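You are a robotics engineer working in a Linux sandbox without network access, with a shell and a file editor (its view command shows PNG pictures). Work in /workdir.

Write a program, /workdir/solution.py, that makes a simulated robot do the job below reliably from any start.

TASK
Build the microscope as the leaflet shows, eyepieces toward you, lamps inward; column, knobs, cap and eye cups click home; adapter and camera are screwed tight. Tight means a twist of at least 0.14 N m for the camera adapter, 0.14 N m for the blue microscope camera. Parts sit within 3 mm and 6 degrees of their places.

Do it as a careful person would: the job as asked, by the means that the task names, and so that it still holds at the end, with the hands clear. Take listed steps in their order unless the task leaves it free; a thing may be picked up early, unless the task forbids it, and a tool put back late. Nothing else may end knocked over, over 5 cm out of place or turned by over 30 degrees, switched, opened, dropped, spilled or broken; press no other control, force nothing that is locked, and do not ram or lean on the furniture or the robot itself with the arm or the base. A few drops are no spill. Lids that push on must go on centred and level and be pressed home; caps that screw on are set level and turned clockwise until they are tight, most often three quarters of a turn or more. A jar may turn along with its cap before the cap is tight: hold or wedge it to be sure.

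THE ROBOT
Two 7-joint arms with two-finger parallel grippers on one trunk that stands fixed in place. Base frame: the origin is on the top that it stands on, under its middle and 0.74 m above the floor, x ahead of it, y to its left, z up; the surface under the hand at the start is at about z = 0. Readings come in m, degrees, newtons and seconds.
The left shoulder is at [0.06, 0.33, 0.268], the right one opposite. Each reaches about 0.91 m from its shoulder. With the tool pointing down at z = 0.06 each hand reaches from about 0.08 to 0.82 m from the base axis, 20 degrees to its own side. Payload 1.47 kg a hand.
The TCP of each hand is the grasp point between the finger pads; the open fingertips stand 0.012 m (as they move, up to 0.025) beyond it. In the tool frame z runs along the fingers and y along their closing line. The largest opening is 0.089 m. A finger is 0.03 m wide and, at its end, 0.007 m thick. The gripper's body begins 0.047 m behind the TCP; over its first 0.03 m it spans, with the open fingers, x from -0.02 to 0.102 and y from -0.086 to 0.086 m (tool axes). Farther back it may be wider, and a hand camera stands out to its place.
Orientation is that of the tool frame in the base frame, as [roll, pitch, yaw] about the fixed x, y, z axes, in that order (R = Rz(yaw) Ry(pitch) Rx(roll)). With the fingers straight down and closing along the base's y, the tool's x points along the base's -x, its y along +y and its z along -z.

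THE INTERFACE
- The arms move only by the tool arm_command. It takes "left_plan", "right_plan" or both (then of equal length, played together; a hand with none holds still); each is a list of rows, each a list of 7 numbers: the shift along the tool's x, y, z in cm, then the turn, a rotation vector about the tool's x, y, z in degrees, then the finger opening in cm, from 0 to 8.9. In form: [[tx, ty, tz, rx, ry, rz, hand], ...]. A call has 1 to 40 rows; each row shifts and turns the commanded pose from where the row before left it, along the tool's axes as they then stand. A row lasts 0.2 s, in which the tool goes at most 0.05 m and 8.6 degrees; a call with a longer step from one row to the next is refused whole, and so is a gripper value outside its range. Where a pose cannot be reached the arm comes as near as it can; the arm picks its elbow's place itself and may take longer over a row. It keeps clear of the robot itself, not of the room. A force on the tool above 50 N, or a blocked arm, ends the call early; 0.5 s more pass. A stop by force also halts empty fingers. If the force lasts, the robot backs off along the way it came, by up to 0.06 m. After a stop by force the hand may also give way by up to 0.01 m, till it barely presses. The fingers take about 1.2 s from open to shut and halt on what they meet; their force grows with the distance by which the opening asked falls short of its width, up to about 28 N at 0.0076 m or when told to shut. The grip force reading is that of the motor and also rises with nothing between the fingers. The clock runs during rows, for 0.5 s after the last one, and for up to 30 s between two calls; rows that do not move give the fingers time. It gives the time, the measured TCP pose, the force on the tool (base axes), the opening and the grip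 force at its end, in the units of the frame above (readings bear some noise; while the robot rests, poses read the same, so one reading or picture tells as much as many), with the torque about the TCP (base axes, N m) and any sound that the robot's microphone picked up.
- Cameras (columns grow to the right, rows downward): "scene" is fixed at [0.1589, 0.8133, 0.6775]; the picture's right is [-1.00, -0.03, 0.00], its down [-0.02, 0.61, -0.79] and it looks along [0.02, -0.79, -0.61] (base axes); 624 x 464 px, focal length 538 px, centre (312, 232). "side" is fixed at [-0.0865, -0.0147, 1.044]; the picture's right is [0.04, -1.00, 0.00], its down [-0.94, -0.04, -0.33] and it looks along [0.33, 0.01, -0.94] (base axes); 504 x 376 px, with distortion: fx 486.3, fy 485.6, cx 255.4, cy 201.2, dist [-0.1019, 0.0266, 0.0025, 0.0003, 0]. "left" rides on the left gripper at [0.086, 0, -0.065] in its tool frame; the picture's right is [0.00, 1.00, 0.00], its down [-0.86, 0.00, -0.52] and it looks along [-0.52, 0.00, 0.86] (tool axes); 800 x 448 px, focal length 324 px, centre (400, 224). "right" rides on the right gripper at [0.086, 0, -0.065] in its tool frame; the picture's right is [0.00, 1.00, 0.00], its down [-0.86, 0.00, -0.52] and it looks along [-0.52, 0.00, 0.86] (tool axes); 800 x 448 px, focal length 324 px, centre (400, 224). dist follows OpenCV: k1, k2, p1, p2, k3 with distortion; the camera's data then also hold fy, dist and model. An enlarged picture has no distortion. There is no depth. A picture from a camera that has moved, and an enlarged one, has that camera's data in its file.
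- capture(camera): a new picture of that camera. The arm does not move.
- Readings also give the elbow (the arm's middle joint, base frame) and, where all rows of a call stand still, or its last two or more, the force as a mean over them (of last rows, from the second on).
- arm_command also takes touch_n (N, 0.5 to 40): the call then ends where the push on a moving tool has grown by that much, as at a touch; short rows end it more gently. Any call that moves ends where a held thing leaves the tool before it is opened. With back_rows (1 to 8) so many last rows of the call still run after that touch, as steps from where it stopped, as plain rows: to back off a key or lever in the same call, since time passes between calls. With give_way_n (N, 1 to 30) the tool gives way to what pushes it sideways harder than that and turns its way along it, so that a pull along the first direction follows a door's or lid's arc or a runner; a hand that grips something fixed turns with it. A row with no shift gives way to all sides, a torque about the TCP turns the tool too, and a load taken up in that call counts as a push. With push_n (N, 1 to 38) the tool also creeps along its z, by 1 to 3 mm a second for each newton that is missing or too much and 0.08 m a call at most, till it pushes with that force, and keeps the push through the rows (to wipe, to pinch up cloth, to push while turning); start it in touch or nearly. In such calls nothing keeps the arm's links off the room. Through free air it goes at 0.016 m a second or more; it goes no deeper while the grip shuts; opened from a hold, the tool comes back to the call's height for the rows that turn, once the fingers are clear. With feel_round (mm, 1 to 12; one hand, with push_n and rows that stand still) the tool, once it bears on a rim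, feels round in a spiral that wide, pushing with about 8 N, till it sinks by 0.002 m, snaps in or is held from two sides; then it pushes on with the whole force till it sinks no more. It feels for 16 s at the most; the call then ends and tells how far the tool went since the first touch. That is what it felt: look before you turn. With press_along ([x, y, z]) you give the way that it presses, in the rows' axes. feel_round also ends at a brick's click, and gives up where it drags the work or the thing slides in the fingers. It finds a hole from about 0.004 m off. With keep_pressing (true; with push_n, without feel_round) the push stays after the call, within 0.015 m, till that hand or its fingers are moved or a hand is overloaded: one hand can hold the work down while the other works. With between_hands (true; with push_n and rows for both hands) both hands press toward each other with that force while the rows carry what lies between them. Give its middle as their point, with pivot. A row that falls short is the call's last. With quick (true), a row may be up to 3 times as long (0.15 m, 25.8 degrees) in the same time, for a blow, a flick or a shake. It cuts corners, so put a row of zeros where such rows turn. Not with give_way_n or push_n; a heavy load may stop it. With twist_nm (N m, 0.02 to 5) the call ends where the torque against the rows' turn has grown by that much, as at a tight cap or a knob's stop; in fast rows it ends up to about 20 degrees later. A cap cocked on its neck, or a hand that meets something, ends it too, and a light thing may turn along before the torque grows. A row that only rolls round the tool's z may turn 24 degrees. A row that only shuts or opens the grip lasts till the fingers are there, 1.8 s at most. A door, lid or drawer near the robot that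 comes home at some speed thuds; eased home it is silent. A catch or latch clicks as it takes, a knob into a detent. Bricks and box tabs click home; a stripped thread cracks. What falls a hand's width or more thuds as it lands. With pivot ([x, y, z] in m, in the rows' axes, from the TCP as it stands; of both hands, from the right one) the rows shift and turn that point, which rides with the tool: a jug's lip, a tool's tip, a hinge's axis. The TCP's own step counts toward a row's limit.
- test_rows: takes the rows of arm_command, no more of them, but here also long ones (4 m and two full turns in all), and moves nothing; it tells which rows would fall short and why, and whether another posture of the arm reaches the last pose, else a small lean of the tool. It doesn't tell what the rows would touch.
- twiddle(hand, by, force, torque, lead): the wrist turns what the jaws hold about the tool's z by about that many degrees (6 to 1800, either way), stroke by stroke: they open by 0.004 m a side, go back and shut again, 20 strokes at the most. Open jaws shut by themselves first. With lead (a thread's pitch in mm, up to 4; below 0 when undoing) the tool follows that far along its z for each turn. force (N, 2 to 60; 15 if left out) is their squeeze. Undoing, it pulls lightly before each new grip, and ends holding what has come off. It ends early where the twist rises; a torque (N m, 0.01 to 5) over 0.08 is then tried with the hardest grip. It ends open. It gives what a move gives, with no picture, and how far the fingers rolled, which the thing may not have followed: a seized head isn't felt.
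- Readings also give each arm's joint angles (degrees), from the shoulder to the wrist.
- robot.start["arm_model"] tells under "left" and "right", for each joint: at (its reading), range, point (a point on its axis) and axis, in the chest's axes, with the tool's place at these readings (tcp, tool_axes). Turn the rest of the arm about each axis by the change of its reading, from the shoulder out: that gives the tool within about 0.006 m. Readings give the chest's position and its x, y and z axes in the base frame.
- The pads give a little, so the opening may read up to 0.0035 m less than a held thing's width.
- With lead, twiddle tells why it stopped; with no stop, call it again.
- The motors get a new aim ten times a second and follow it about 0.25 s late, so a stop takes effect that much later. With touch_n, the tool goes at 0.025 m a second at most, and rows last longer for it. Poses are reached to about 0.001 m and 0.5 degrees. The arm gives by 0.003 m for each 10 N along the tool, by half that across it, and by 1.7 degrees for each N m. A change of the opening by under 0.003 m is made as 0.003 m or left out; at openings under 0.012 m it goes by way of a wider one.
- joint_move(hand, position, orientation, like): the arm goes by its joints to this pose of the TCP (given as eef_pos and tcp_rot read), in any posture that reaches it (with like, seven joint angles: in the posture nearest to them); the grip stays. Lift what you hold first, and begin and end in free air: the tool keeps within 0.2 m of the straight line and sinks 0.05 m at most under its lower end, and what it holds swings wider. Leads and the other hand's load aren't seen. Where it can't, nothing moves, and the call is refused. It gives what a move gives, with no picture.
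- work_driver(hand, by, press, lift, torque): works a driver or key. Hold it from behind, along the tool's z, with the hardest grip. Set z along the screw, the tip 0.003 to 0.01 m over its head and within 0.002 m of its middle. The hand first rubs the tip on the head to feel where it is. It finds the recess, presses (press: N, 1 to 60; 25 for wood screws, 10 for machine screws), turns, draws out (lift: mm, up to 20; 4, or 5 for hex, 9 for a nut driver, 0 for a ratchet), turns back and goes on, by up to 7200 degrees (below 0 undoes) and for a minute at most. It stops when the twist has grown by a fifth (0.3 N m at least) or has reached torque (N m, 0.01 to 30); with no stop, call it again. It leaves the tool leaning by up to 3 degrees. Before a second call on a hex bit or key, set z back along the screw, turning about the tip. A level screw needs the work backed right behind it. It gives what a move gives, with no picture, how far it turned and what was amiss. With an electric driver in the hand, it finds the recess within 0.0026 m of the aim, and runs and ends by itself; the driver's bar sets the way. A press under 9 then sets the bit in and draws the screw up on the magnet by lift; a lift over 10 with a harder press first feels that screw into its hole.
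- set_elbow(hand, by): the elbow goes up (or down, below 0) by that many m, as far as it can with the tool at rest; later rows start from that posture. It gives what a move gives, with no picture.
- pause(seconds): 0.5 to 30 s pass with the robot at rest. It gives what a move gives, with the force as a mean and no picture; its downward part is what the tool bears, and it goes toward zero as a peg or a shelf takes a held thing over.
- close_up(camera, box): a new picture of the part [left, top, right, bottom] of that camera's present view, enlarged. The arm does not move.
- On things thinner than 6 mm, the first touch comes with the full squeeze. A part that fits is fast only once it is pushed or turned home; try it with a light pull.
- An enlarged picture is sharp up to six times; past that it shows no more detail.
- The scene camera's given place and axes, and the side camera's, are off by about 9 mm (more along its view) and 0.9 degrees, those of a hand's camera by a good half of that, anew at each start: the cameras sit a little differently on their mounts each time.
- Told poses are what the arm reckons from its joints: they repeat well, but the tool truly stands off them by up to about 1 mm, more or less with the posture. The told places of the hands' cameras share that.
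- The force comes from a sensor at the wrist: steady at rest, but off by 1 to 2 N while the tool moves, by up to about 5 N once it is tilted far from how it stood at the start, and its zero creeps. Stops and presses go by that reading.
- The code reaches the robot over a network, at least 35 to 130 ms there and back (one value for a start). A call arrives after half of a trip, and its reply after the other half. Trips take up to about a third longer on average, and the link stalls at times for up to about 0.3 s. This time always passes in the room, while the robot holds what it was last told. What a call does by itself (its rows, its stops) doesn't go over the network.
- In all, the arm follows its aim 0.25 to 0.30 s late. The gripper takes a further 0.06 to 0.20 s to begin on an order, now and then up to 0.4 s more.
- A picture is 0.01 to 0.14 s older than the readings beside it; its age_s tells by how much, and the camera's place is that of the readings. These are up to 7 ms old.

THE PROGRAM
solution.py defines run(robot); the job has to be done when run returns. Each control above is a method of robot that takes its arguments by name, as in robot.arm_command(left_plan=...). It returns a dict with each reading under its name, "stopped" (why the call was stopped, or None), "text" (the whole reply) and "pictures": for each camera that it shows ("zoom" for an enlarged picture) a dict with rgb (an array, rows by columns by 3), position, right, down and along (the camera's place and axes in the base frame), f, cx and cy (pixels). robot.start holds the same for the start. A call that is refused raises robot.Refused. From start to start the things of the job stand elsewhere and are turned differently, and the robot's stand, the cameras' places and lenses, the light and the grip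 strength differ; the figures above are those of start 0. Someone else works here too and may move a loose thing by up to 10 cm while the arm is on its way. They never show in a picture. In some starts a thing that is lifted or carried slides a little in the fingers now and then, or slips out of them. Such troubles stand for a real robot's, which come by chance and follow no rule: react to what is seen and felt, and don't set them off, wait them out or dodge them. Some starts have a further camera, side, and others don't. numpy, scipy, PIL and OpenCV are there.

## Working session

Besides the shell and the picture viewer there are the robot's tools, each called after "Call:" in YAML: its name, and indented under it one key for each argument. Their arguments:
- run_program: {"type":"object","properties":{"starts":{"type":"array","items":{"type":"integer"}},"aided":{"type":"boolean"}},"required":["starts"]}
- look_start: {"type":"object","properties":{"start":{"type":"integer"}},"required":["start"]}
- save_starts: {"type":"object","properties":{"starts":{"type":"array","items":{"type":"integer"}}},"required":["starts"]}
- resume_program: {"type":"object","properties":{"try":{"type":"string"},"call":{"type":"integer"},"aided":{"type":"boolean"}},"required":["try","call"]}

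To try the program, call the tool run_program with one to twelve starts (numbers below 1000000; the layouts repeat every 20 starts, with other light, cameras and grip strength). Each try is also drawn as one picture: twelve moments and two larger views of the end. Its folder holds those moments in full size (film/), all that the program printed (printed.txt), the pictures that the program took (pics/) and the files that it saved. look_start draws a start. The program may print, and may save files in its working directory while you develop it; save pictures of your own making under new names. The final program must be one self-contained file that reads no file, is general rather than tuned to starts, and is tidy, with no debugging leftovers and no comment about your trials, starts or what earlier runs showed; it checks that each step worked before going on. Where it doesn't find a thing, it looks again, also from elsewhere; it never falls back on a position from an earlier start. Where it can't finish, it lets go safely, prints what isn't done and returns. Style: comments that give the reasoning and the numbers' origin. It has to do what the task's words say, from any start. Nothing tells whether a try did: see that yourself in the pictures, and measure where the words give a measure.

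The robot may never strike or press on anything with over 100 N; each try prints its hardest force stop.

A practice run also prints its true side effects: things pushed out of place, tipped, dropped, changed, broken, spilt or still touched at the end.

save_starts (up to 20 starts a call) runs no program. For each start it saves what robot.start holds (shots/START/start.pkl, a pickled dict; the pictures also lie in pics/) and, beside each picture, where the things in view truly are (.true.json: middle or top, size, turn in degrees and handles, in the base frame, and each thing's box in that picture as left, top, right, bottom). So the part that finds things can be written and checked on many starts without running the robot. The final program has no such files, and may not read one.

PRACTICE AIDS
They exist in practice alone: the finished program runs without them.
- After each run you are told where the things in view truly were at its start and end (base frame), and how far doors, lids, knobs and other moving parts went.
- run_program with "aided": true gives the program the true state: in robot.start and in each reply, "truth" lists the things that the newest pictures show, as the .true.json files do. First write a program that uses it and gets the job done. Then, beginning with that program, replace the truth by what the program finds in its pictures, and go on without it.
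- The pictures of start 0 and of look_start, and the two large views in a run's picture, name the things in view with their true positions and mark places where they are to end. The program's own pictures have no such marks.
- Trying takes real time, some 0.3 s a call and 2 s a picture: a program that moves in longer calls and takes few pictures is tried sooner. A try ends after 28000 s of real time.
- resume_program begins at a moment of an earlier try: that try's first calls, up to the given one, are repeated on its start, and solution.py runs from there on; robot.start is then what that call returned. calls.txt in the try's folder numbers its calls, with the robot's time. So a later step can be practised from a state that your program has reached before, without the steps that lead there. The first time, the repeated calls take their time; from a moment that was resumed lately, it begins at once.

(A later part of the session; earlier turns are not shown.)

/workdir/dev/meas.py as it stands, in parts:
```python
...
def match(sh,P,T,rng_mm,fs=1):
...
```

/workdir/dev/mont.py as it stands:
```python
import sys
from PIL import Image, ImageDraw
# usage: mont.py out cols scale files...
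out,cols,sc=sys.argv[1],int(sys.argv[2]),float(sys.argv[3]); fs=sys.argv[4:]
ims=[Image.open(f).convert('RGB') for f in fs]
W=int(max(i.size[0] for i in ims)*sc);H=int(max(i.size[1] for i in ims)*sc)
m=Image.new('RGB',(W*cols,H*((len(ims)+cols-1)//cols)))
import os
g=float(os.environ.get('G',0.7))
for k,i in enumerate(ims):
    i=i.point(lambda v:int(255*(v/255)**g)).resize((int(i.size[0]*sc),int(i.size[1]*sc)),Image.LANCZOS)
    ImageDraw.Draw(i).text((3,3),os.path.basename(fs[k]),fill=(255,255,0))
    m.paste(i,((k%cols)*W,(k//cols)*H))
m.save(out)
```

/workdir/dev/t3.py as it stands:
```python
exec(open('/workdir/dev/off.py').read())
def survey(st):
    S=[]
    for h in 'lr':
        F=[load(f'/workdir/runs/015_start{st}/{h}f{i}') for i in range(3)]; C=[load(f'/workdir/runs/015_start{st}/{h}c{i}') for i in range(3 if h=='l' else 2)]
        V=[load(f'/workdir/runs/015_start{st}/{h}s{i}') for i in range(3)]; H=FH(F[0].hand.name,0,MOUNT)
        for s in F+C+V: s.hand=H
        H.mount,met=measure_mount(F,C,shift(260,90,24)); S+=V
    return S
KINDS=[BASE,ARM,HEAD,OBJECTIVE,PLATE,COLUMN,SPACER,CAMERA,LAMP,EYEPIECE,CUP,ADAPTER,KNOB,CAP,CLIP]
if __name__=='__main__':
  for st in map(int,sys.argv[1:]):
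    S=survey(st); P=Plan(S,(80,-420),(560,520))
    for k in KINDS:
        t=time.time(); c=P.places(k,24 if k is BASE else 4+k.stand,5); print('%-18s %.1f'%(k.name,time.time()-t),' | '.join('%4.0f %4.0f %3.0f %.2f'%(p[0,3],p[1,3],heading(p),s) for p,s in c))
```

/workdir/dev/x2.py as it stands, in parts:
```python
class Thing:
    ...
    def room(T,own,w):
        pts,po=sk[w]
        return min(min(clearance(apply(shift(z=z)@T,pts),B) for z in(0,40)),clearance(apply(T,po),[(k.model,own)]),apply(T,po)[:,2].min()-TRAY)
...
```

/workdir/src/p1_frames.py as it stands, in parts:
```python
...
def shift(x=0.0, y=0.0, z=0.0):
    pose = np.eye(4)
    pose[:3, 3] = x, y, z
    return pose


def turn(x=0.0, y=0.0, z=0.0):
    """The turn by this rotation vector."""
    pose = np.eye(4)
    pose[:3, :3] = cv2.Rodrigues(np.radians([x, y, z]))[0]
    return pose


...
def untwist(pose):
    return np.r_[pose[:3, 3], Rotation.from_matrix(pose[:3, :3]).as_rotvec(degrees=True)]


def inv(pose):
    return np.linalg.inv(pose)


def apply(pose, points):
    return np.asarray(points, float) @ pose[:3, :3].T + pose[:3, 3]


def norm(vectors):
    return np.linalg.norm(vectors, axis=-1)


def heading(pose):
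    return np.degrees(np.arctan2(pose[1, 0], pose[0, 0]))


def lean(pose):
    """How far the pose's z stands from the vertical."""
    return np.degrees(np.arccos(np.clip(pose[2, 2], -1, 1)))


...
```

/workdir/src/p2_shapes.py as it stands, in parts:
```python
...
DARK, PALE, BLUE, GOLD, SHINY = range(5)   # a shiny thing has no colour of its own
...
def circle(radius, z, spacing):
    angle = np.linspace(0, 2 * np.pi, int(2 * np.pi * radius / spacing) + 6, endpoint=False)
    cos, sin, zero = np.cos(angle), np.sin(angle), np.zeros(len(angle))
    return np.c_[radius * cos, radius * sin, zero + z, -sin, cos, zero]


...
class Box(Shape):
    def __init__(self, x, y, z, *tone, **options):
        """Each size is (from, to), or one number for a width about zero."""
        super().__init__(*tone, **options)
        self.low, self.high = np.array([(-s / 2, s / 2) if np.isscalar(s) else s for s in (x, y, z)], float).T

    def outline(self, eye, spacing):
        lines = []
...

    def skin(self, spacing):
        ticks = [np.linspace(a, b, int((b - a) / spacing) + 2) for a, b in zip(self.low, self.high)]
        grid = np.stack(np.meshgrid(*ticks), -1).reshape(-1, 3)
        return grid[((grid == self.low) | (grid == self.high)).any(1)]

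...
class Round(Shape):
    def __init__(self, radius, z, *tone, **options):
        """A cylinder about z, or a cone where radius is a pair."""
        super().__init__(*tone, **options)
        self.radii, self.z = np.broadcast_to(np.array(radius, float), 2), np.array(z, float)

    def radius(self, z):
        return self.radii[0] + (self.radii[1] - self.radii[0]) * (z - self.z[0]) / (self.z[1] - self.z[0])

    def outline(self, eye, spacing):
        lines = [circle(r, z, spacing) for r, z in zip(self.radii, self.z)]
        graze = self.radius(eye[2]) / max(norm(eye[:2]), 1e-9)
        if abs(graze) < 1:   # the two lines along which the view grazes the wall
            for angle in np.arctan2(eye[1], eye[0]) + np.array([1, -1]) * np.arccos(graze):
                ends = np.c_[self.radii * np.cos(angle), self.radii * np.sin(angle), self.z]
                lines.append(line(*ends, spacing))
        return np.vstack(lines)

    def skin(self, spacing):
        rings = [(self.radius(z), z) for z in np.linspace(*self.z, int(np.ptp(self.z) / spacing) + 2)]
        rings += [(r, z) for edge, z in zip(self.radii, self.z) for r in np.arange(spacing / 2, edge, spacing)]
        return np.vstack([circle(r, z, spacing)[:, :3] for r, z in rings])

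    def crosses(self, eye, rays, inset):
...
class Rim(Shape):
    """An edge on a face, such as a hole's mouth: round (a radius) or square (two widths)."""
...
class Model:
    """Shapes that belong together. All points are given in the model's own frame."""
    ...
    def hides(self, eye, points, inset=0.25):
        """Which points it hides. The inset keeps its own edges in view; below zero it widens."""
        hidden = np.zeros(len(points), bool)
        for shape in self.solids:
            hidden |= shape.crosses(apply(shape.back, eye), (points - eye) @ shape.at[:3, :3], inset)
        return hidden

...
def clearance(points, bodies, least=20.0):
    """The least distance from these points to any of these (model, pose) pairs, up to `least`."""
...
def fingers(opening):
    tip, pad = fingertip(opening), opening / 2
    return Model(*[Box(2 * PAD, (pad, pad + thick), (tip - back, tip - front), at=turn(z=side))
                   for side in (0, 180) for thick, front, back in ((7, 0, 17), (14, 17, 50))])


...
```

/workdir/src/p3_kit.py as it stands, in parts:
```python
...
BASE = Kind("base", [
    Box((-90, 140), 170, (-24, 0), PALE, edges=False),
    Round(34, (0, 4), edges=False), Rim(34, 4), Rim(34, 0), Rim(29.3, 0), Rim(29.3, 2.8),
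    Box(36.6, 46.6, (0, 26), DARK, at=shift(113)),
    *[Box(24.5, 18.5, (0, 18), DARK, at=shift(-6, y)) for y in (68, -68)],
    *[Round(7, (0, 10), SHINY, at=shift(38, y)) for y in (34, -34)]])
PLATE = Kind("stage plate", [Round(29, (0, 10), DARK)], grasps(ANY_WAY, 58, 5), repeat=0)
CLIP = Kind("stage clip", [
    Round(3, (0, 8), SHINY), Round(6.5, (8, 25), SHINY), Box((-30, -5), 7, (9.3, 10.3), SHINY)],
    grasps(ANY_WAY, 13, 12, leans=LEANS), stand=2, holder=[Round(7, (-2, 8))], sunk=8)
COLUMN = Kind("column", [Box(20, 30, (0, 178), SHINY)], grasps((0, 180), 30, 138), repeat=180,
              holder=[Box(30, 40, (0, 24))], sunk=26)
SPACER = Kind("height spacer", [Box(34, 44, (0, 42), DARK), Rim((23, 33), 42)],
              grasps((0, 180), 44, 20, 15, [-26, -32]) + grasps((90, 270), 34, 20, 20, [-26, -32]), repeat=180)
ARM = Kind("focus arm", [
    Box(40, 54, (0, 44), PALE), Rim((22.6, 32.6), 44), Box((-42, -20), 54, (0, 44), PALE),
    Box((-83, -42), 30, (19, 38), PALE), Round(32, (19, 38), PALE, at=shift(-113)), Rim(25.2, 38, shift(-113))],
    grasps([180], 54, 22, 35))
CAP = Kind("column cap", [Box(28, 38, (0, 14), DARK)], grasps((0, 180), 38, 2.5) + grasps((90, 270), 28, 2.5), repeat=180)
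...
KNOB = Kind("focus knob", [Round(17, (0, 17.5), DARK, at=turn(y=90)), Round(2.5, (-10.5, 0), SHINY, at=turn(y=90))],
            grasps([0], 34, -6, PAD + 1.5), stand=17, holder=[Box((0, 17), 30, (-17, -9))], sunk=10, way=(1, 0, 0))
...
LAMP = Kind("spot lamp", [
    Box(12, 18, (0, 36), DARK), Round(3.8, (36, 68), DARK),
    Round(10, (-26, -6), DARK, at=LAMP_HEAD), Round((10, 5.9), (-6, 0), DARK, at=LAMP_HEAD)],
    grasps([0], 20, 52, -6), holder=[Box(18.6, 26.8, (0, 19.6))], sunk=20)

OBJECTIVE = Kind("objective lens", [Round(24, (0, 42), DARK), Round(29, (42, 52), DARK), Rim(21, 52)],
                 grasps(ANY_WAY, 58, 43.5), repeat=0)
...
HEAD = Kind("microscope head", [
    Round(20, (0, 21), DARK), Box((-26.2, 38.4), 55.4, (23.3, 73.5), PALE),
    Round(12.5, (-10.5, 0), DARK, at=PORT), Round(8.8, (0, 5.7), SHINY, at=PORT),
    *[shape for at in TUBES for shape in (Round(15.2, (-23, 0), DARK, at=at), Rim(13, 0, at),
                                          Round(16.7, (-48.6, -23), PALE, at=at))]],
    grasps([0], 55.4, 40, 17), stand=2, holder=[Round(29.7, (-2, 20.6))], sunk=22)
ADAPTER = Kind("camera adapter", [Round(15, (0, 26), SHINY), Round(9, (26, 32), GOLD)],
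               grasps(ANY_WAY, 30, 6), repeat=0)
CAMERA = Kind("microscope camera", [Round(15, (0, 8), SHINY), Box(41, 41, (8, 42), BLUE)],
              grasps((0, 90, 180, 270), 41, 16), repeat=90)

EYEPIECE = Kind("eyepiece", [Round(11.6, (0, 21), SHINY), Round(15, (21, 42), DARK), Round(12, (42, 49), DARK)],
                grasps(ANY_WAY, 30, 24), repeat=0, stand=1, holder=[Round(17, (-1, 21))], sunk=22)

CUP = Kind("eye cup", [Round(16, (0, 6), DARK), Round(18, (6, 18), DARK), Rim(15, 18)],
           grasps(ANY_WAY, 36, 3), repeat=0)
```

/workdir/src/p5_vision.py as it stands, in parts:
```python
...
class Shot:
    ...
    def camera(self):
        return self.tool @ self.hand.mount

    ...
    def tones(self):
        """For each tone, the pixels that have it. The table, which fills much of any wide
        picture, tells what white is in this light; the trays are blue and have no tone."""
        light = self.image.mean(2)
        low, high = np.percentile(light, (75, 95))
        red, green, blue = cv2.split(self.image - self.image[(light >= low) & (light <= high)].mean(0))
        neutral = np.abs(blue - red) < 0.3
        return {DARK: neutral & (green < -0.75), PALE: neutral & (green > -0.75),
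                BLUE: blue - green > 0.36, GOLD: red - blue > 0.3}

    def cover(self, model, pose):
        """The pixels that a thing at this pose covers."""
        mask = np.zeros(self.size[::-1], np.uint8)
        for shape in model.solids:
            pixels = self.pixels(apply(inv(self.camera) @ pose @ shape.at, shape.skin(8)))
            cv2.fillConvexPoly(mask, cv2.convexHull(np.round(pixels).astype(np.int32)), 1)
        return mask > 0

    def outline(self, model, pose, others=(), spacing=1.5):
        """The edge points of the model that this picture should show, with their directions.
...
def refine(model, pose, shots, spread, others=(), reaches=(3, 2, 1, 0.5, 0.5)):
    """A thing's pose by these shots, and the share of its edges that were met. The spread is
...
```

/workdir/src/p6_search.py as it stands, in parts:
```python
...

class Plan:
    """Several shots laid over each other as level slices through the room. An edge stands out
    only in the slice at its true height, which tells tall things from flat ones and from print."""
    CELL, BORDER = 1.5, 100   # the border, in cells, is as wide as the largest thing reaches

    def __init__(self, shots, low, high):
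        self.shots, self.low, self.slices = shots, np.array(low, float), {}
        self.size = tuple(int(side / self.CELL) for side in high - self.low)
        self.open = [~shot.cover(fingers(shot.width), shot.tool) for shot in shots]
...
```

View /workdir/pics/a.png

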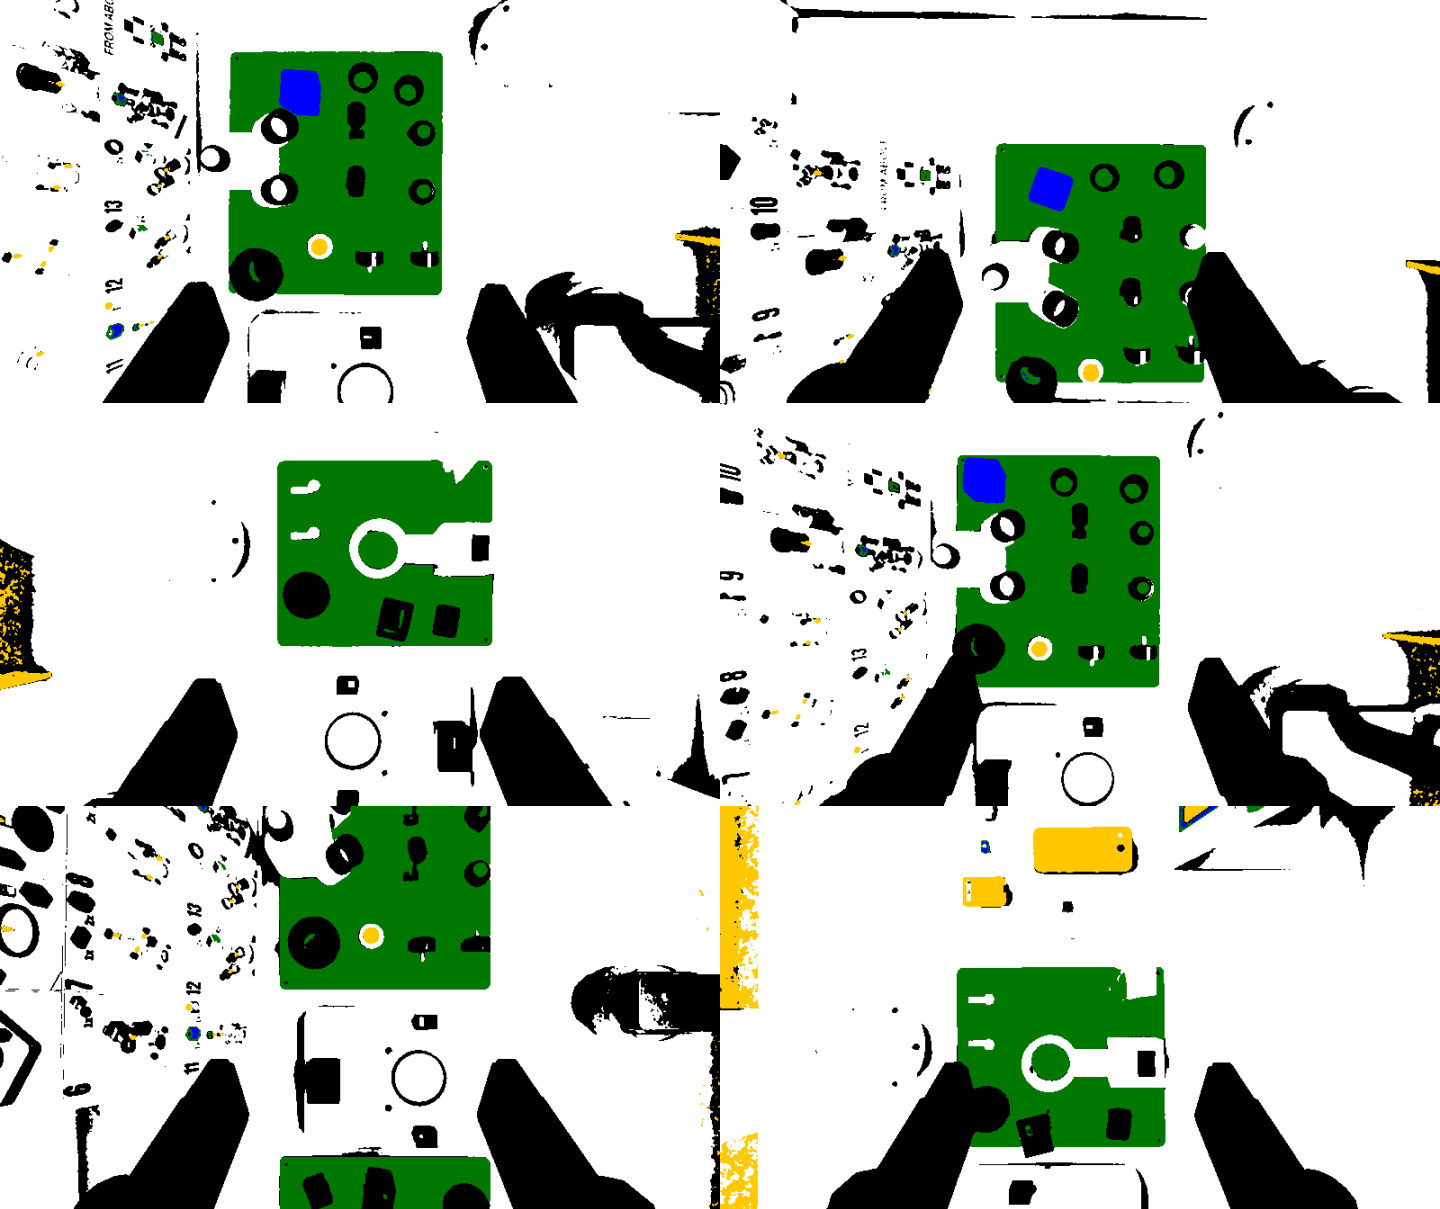

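```bash
cd /workdir; python3 - <<'E'
s=open('/workdir/src/p5_vision.py').read()
s=s.replace('''        return {DARK: neutral & (green < -0.75), PALE: neutral & (green > -0.75),
                BLUE: blue - green > 0.36, GOLD: red - blue > 0.3}
''','''        return {DARK: neutral & (green < -0.7), PALE: neutral & (green > -0.8), SHINY: neutral,
                BLUE: blue - green > 0.36, GOLD: red - blue > 0.3}
''')
open('/workdir/src/p5_vision.py','w').write(s)
s=open('/workdir/src/p6_search.py').read()
s=s[:s.index("class Plan:")]+'''class Overview:
    """Several wide shots laid over each other as level slices through the room. An edge stands
    out only in the slice at its true height, which tells tall things from flat ones and from print."""
    CELL, BORDER = 1.5, 100   # the border, in cells, is as wide as the largest thing reaches

    def __init__(self, shots):
        self.shots, self.slices = shots, {}
        eyes = np.array([shot.camera[:2, 3] for shot in shots])
        self.low = eyes.min(0) - 200   # what lies farther from under the camera is seen too slanted
        self.size = tuple(int(side / self.CELL) for side in np.ptp(eyes, axis=0) + 400)
        self.clear = [~shot.cover(fingers(shot.width), shot.tool) for shot in shots]

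    def slice(self, z, tone=None):
        """How much of a tone there is at height z, or else the edges there. Each is a vector at
        twice its angle, so that either side may be the darker one, and of length 1 if it's clear."""
        if (z, tone) not in self.slices:
            total, count = 0, 0.3
            grid = shift(*self.low, z) @ np.diag([self.CELL, self.CELL, 1, 1])
            for shot, clear in zip(self.shots, self.clear):
                lens = np.c_[shot.focal * np.eye(3, 2), np.r_[shot.centre, 1]]
                warp = lens @ (inv(shot.camera) @ grid)[:3, [0, 1, 3]]
                image, seen = (cv2.warpPerspective(layer.astype(np.float32), warp, self.size,
                                                   flags=cv2.INTER_LINEAR | cv2.WARP_INVERSE_MAP)
                               for layer in (shot.image if tone is None else shot.tones[tone], clear))
                seen = cv2.erode(seen, np.ones((5, 5)))
                if tone is None:
                    dx, dy = (cv2.Sobel(image, -1, *order, scale=1 / 8) for order in ((1, 0), (0, 1)))
                    image = np.array([(dy * dy - dx * dx).sum(2), -2 * (dx * dy).sum(2)])
                    image /= (dx * dx + dy * dy).sum(2) + 0.05 ** 2
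                total, count = total + image * seen, count + seen
            self.slices[z, tone] = np.pad((total / count).reshape(-1, *self.size[::-1]), [(0, 0)] + [(self.BORDER,) * 2] * 2)
        return self.slices[z, tone]

    def guesses(self, model, rest, repeat):
        """Yields poses for a thing that rests like this on the level, the likeliest first,
        each with the share of its top that has the right tone."""
        above = apply(inv(rest), (0, 0, 1e4))
        edges, ways = model.outline(above, 2.0)
        edges, ways = apply(rest, edges), ways @ rest[:3, :3].T
        edges = [(point, way) for point, way in zip(edges, ways) if abs(way[2]) < 0.9]
        faces = [(apply(rest, point), shape.tone) for shape in model.solids if shape.tone is not None
                 for points in [apply(shape.at, shape.skin(3))] for point in points[~model.hides(above, points, -0.01, 1)]]
        edges, faces = edges[::len(edges) // 120 + 1], faces[::len(faces) // 30 + 1]
        reach = max(norm(point[:2]) for point, _ in edges)
        count = int(np.ceil(repeat / min(np.degrees(5 / reach), 15))) or 1   # its rim moves 5 mm at most
        best, turns, toned = np.zeros((3, *self.size[::-1]), np.float32)
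        for yaw in np.arange(count) * repeat / count:
            spin, (shape, colour) = turn(z=yaw), np.zeros((2, *best.shape), np.float32)

            def add(total, point, tone, weights):
                x, y = np.round(apply(spin, point)[:2] / self.CELL).astype(int) + self.BORDER
                # Slices lie 8 mm apart: then shots from 130 mm apart agree within a cell.
                for layer, weight in zip(self.slice(8 * round(point[2] / 8), tone), weights):
                    cv2.scaleAdd(layer[y:y + self.size[1], x:x + self.size[0]], weight, total, total)

            for point, way in edges:
                angle = 2 * (np.arctan2(way[1], way[0]) + np.radians(yaw))
                add(shape, point, None, np.array([np.cos(angle), np.sin(angle)]) / len(edges))
            for point, tone in faces:
                add(colour, point, tone, [1 / len(faces)])
            better = shape * colour > best
            best[better], turns[better], toned[better] = (shape * colour)[better], yaw, colour[better]
        peaks = np.argwhere((best == cv2.dilate(best, np.ones((9, 9)))) & (best > 0.05))
        for row, column in peaks[np.argsort(-best[tuple(peaks.T)])]:
            place = self.low + self.CELL * np.array([column, row])
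            yield shift(*place) @ turn(z=turns[row, column]) @ rest, toned[row, column]

    def find(self, kind, rests, others):
        """The best match for a thing of this kind that rests in one of these ways, and isn't
        inside one of the others: (its score, its pose)."""
        skin, matches = kind.model.skin(5), [(0.0, None)]
        for rest in rests:
            guesses = self.guesses(kind.model, rest, kind.repeat if lean(rest) < 1 else 360)
            free = (guess for guess in guesses if clearance(apply(guess[0], skin), others) > -4)
            for pose, toned in itertools.islice(free, 5):
                pose, met = refine(kind.model, pose, self.shots, (3, 3, 1, 0.01, 0.01, 5), others, (3, 2, 1.5))
                matches.append((met * min(toned / 0.6, 1), pose))
        self.last = matches
        return max(matches, key=lambda match: match[0])
'''
s=s.replace("points[~model.hides(above, points, -0.01, 1)]","points[~model.hides(above, points + 1e-4 * above, -1)]".replace("1e-4","1.5e-4"))
open('/workdir/src/p6_search.py','w').write(s)
E
cat > dev/t4.py <<'E'
from t3 import *
for st in map(int,sys.argv[1:]):
    S=survey(st); P=Overview(S); taken=[]; print(st); t=time.time()
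    for k in KINDS:
        o='%-10s'%k.name[-10:]
        for i in range(3 if k in(LAMP,EYEPIECE,CUP,KNOB,CLIP) else 2):
            sc,q=P.find(k,[shift(z=24 if k is BASE else 4+k.stand)],taken); o+=' | %4.0f %4.0f %4.0f %.2f'%(q[0,3],q[1,3],heading(q),sc) if q is not None else ' | none'
            taken.append((k.model,q))
        taken.pop(); print(o)
        if k is BASE: taken.append((Model(Box((0,100),1400,(0,300),at=turn(y=30))),shift(460)))
    print(time.time()-t)
E
cd dev; python3 t4.py 1 8
```

```text
1
base       |  260   91   -0 0.64 |  256   80    4 0.21
focus arm  |  402  314   -0 0.56 |  402  315   -0 0.45
scope head |  391 -176    0 0.61 |  415   -2   72 0.19
ctive lens |  381  -49    0 0.68 |  381  -49    0 0.22
tage plate |  211  249    0 0.75 |  209 -299    0 0.20
column     |  370  402    1 0.65 |  445 -270    1 0.29
ght spacer |  283  239   15 0.72 |  284  237   14 0.51
ope camera |  362 -266   71 0.67 | none
spot lamp  |  273 -147   89 0.63 |  273 -213   88 0.62 |  273 -213   90 0.61
eyepiece   |  198 -147    0 0.49 |  199 -213    0 0.46 |  299 -279    0 0.33
eye cup    |  217 -287    0 0.59 |  297 -283    0 0.55 |  256  -68    0 0.31
ra adapter |  313  -47    0 0.79 |  192  -69   -0 0.29
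focus knob |  256  -60  -89 0.67 |  190  -77   89 0.64 |  350  223   -2 0.48
column cap |  364  222   -2 0.84 |  365  220   -4 0.63
stage clip |  215  390   -1 0.82 |  215  390    0 0.87 |  215  336    0 0.81
63.692866563797
8
base       |  260   90   -0 0.59 |  398 -284    1 0.22
focus arm  |  402  315   -0 0.49 |  403  314   -0 0.36
scope head |  390 -178   -0 0.55 |  249  554  121 0.19
ctive lens |  388  -77    0 0.67 |  309  220   -0 0.26
tage plate |  211  249    0 0.85 |  303  226    0 0.34
column     |  370  403    1 0.70 |  445  -54    1 0.25
ght spacer |  297  225    5 0.65 |  375  251   22 0.18
ope camera |  389 -281   -3 0.71 |  388 -280   -2 0.52
spot lamp  |  272 -215   91 0.59 |  271 -149   91 0.57 |   94  -18 -107 0.18
eyepiece   |  197 -214    0 0.56 |  198 -148    0 0.52 |  197 -148   -0 0.30
eye cup    |  201 -278    0 0.49 |  291 -287    0 0.41 |  256  -69   -0 0.33
ra adapter |  320  -74    0 0.71 |  191  -70    0 0.25
focus knob |  255  -61  -88 0.60 |  191  -78   90 0.54 |  428  -83  179 0.37
column cap |  374  245   22 0.71 |  202 -281   84 0.44
stage clip |  215  336    1 0.80 |  214  391   -2 0.68 |  215  391   -2 0.87
55.959991216659546
```

```bash
cd /workdir; python3 - <<'E'
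s=open('/workdir/src/p2_shapes.py').read()
s=s.replace('''    def __init__(self, radius, z, *tone, **options):
        """A cylinder about z, or a cone where radius is a pair."""
        super().__init__(*tone, **options)
        self.radii, self.z = np.broadcast_to(np.array(radius, float), 2), np.array(z, float)
''','''    def __init__(self, radius, z, *tone, bore=0.0, **options):
        """A cylinder about z, or a cone where radius is a pair. A bore is a hole in its top."""
        super().__init__(*tone, **options)
        self.radii, self.z = np.broadcast_to(np.array(radius, float), 2), np.array(z, float)
        self.bore, self.middle = bore, np.array([0, 0, np.mean(z)])
''')
s=s.replace('''        graze = self.radius(eye[2])''','''        if self.bore:
            lines.append(circle(self.bore, self.z[1], spacing))
        graze = self.radius(eye[2])''')
s=s.replace('''        rings += [(r, z) for edge, z in zip(self.radii, self.z) for r in np.arange(spacing / 2, edge, spacing)]
''','''        rings += [(r, z) for edge, z in zip(self.radii, self.z)
                  for r in np.arange(self.bore + spacing / 2, edge, spacing)]
''')
s=s.replace('''for s in (x, y, z)], float).T
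''','''for s in (x, y, z)], float).T
        self.middle = (self.low + self.high) / 2
''')
s=s.replace('''    def skin(self, spacing):
        return np.vstack([apply(shape.at, shape.skin(spacing)) for shape in self.solids])
''','''    def skin(self, spacing):
        """Points all over it, and one inside each of its shapes."""
        return np.vstack([apply(shape.at, [*shape.skin(spacing), shape.middle]) for shape in self.solids])
''')
open('/workdir/src/p2_shapes.py','w').write(s)
s=open('/workdir/src/p3_kit.py').read()
s=s.replace("Round(32, (19, 38), PALE, at=shift(-113)), Rim(25.2, 38, shift(-113))]","Round(32, (19, 38), PALE, bore=25.2, at=shift(-113))]")
s=s.replace("Round(29, (42, 52), DARK), Rim(21, 52)]","Round(29, (42, 52), DARK, bore=21)]")
s=s.replace("(Round(15.2, (-23, 0), DARK, at=at), Rim(13, 0, at),\n                                          Round","(Round(15.2, (-23, 0), DARK, bore=13, at=at),\n                                          Round")
s=s.replace("Round(12, (42, 49), DARK)]","Round(12, (42, 49), DARK, bore=9)]")
s=s.replace("[Round(16, (0, 6), DARK), Round(18, (6, 18), DARK), Rim(15, 18)]","[Round(16, (0, 6), DARK, bore=12.5), Round(18, (6, 18), DARK, bore=15)]")
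open('/workdir/src/p3_kit.py','w').write(s)
s=open('/workdir/src/p6_search.py').read()
s=s[:s.index("    def find(")]+'''    def find(self, kind, rests, others, count=1):
        """The poses of up to so many things of this kind that rest in one of these ways, apart
        from the others. True matches score 0.5 or more, and chance ones stay under 0.4."""
        skin, matches, found = kind.model.skin(5), [], []
        for rest in rests:
            guesses = self.guesses(kind.model, rest, kind.repeat if lean(rest) < 1 else 360)
            free = (guess for guess in guesses if clearance(apply(guess[0], skin), others) > -4)
            for pose, toned in itertools.islice(free, 3 + 2 * count):
                pose, met = refine(kind.model, pose, self.shots, (3, 3, 1, 0.01, 0.01, 5), others, (3, 2, 1.5))
                matches.append((met * min(toned / 0.6, 1), pose))
        self.last = matches
        for score, pose in sorted(matches, key=lambda match: -match[0]):
            if score > 0.42 and clearance(apply(pose, skin), [(kind.model, other) for other in found]) > -2:
                found.append(pose)
        return found[:count]
'''
open('/workdir/src/p6_search.py','w').write(s)
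E
cat > dev/t4.py <<'E'
from t3 import *
KINDS=[BASE,ARM,HEAD,OBJECTIVE,PLATE,COLUMN,CAMERA,SPACER,CAP,ADAPTER,LAMP,EYEPIECE,CUP,KNOB,CLIP]
for st in map(int,sys.argv[1:]):
    S=survey(st); P=Overview(S); taken=[]; t=time.time(); o=''
    for k in KINDS:
        F=P.find(k,[shift(z=24 if k is BASE else 4+k.stand)],taken,2 if k in(LAMP,EYEPIECE,CUP,KNOB,CLIP) else 1); taken+=[(k.model,q) for q in F]
        o+=' %s'%k.name[-4:]+''.join(' (%.0f,%.0f,%.0f)'%(q[0,3],q[1,3],heading(q)) for q in F)+' '+'/'.join('%.0f'%(100*m) for m in sorted([m[0] for m in P.last],reverse=True)[:4])+';'
        if k is BASE: taken.append((Model(Box((0,100),1400,(0,300),at=turn(y=30))),shift(460)))
    print(st,o,round(time.time()-t))
E
cd dev; python3 t4.py 0 3 14 & python3 t4.py 1 8 18; wait
```

```text
1  base (260,91,-0) 64/21/19/17;  arm (403,314,-0) 56/26/26/23; head (391,-176,0) 62/35/30/27; lens (381,-49,0) 68/15/14/14; late (211,249,0) 75/20/18/13; lumn (370,402,1) 65/29/16/14; mera (362,-266,71) 67; acer (283,239,15) 72/21/18/15;  cap (364,222,-2) 84/42/35/24; pter (313,-47,0) 79/35/35/29; lamp (273,-147,89) (273,-213,88) 63/61/39/38; iece (198,-147,0) (199,-213,0) 56/47/30/29;  cup (217,-287,0) (297,-283,0) 67/62/27/16; knob (256,-60,-89) (190,-77,89) 67/64/55/53; clip (215,390,-1) (215,336,0) 82/81/46/43; 30
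8  base (260,90,-0) 59/25/21/16;  arm (402,315,-0) 49/29/24/22; head (390,-178,0) 57/37/34/31; lens (388,-77,0) 67/21/14/11; late (211,249,0) 85/34/16/14; lumn (370,403,1) 70/25/24/24; mera (389,-281,-3) 71; acer (297,225,5) 65/18/15/14;  cap (374,245,22) 71/44/31/26; pter (320,-74,0) 71/28/25/25; lamp (272,-215,91) (271,-149,91) 59/57/34/31; iece (198,-148,-0) (197,-214,0) 53/48/30/28;  cup (201,-278,0) (291,-287,0) 57/56/24/17; knob (255,-61,-88) (188,-62,-88) 60/56/54/51; clip (215,336,1) (214,391,-2) 80/68/52/47; 31
18  base (261,90,0) 76/24/21/18;  arm (403,314,-0) 66/33/32/30; head (392,-178,-0) 58/39/30/28; lens (381,-57,0) 69/16/15/14; late (206,250,0) 88/28/20/17; lumn (371,402,1) 77/24/21/19; mera (345,-278,5) 83; acer (273,231,15) 85/23/20/15;  cap (374,232,-4) 88/46/35/24; pter (320,-70,0) 78/29/26/26; lamp (273,-214,91) (274,-148,88) 63/59/41/35; iece (199,-147,0) (198,-214,0) 62/58/30/29;  cup (213,-280,0) (271,-293,0) 67/62/25/18; knob (257,-61,-89) (191,-78,90) 69/67/59/56; clip (215,390,-1) (215,335,-0) 90/80/47/40; 30
0  base (261,90,0) 78/26/24/22;  arm (403,313,-0) 66/32/28/19; head (391,-177,0) 63/37/34/33; lens (381,-55,0) 71/17/17/14; late (201,268,0) 72/30/22/19; lumn (370,401,1) 64/27/25/24; mera (338,-263,-2) 90; acer (273,239,-0) 80/25/19/14;  cap (348,223,7) 86/41/33/29; pter (316,-82,0) 82/41/35/29; lamp (272,-214,92) (272,-148,91) 66/62/36/36; iece (199,-147,0) (198,-213,0) 60/59/35/32;  cup (209,-272,0) (266,-288,0) 64/60/24/16; knob (257,-60,-89) (190,-78,90) 71/66/58/57; clip (215,389,-1) (215,335,-0) 85/83/47/42; 30
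3  base (262,91,-0) 82/24/21/18;  arm (404,315,-0) 60/30/26/26; head (392,-178,-0) 63/39/36/33; lens (391,-73,0) 70/16/14/10; late (204,264,0) 93/22/19/17; lumn 18/16/14/14; mera (337,-274,17) 96; acer (309,235,167) 84/21/14/14;  cap (376,232,169) 92/41/35/19; pter (314,-83,0) 85/47/32/30; lamp (273,-149,90) (273,-214,90) 64/60/42/34; iece (199,-148,0) (199,-214,0) 56/53/33/33;  cup (199,-293,0) (261,-280,0) 67/60/27/24; knob (190,-78,91) (257,-61,-90) 72/68/61/28; clip (216,336,-0) (216,391,-2) 84/81/56/52; 30
14  base (261,90,0) 67/23/22/22;  arm (401,314,-0) 54/26/25/24; head (392,-177,0) 63/40/33/33; lens (384,-66,0) 73/17/16/14; late (199,256,0) 69/27/17/14; lumn (368,402,-0) 77/34/30/26; mera (388,-286,0) 70; acer (311,231,170) 69/22/18/17;  cap (384,236,22) 66/39/37/27; pter (319,-79,0) 84/37/37/29; lamp (273,-148,91) (273,-214,89) 66/62/41/35; iece (199,-147,0) (199,-213,0) 62/50/33/32;  cup (215,-267,0) (282,-279,0) 64/55/34/29; knob (257,-60,-89) (190,-78,87) 70/69/64/60; clip (214,334,0) (213,389,-1) 85/80/51/50; 30
```

```bash
cd /workdir; G=0.8 python3 dev/mont.py pics/a.png 2 1 runs/015_start3/ls0.png runs/015_start3/ls1.png; cd dev; cat > t6.py <<'E'
from t3 import *
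S=survey(3); P=Overview(S)
for i,(p,t) in zip(range(30),P.guesses(COLUMN.model,shift(z=4),180)):
    if abs(p[0,3]-370)<30 and abs(p[1,3]-402)<30: print(i,untwist(p),t)
print(S[0].image[190,455]-S[0].image[300,550],[S[0].tones[k][190,455] for k in range(5)])
E
python3 t6.py
```

```text
6 [374.71 401.89   4.     0.     0.     0.  ] 0.7562099
[-0.29 -0.3  -0.31] [np.False_, np.True_, np.False_, np.False_, np.True_]
```

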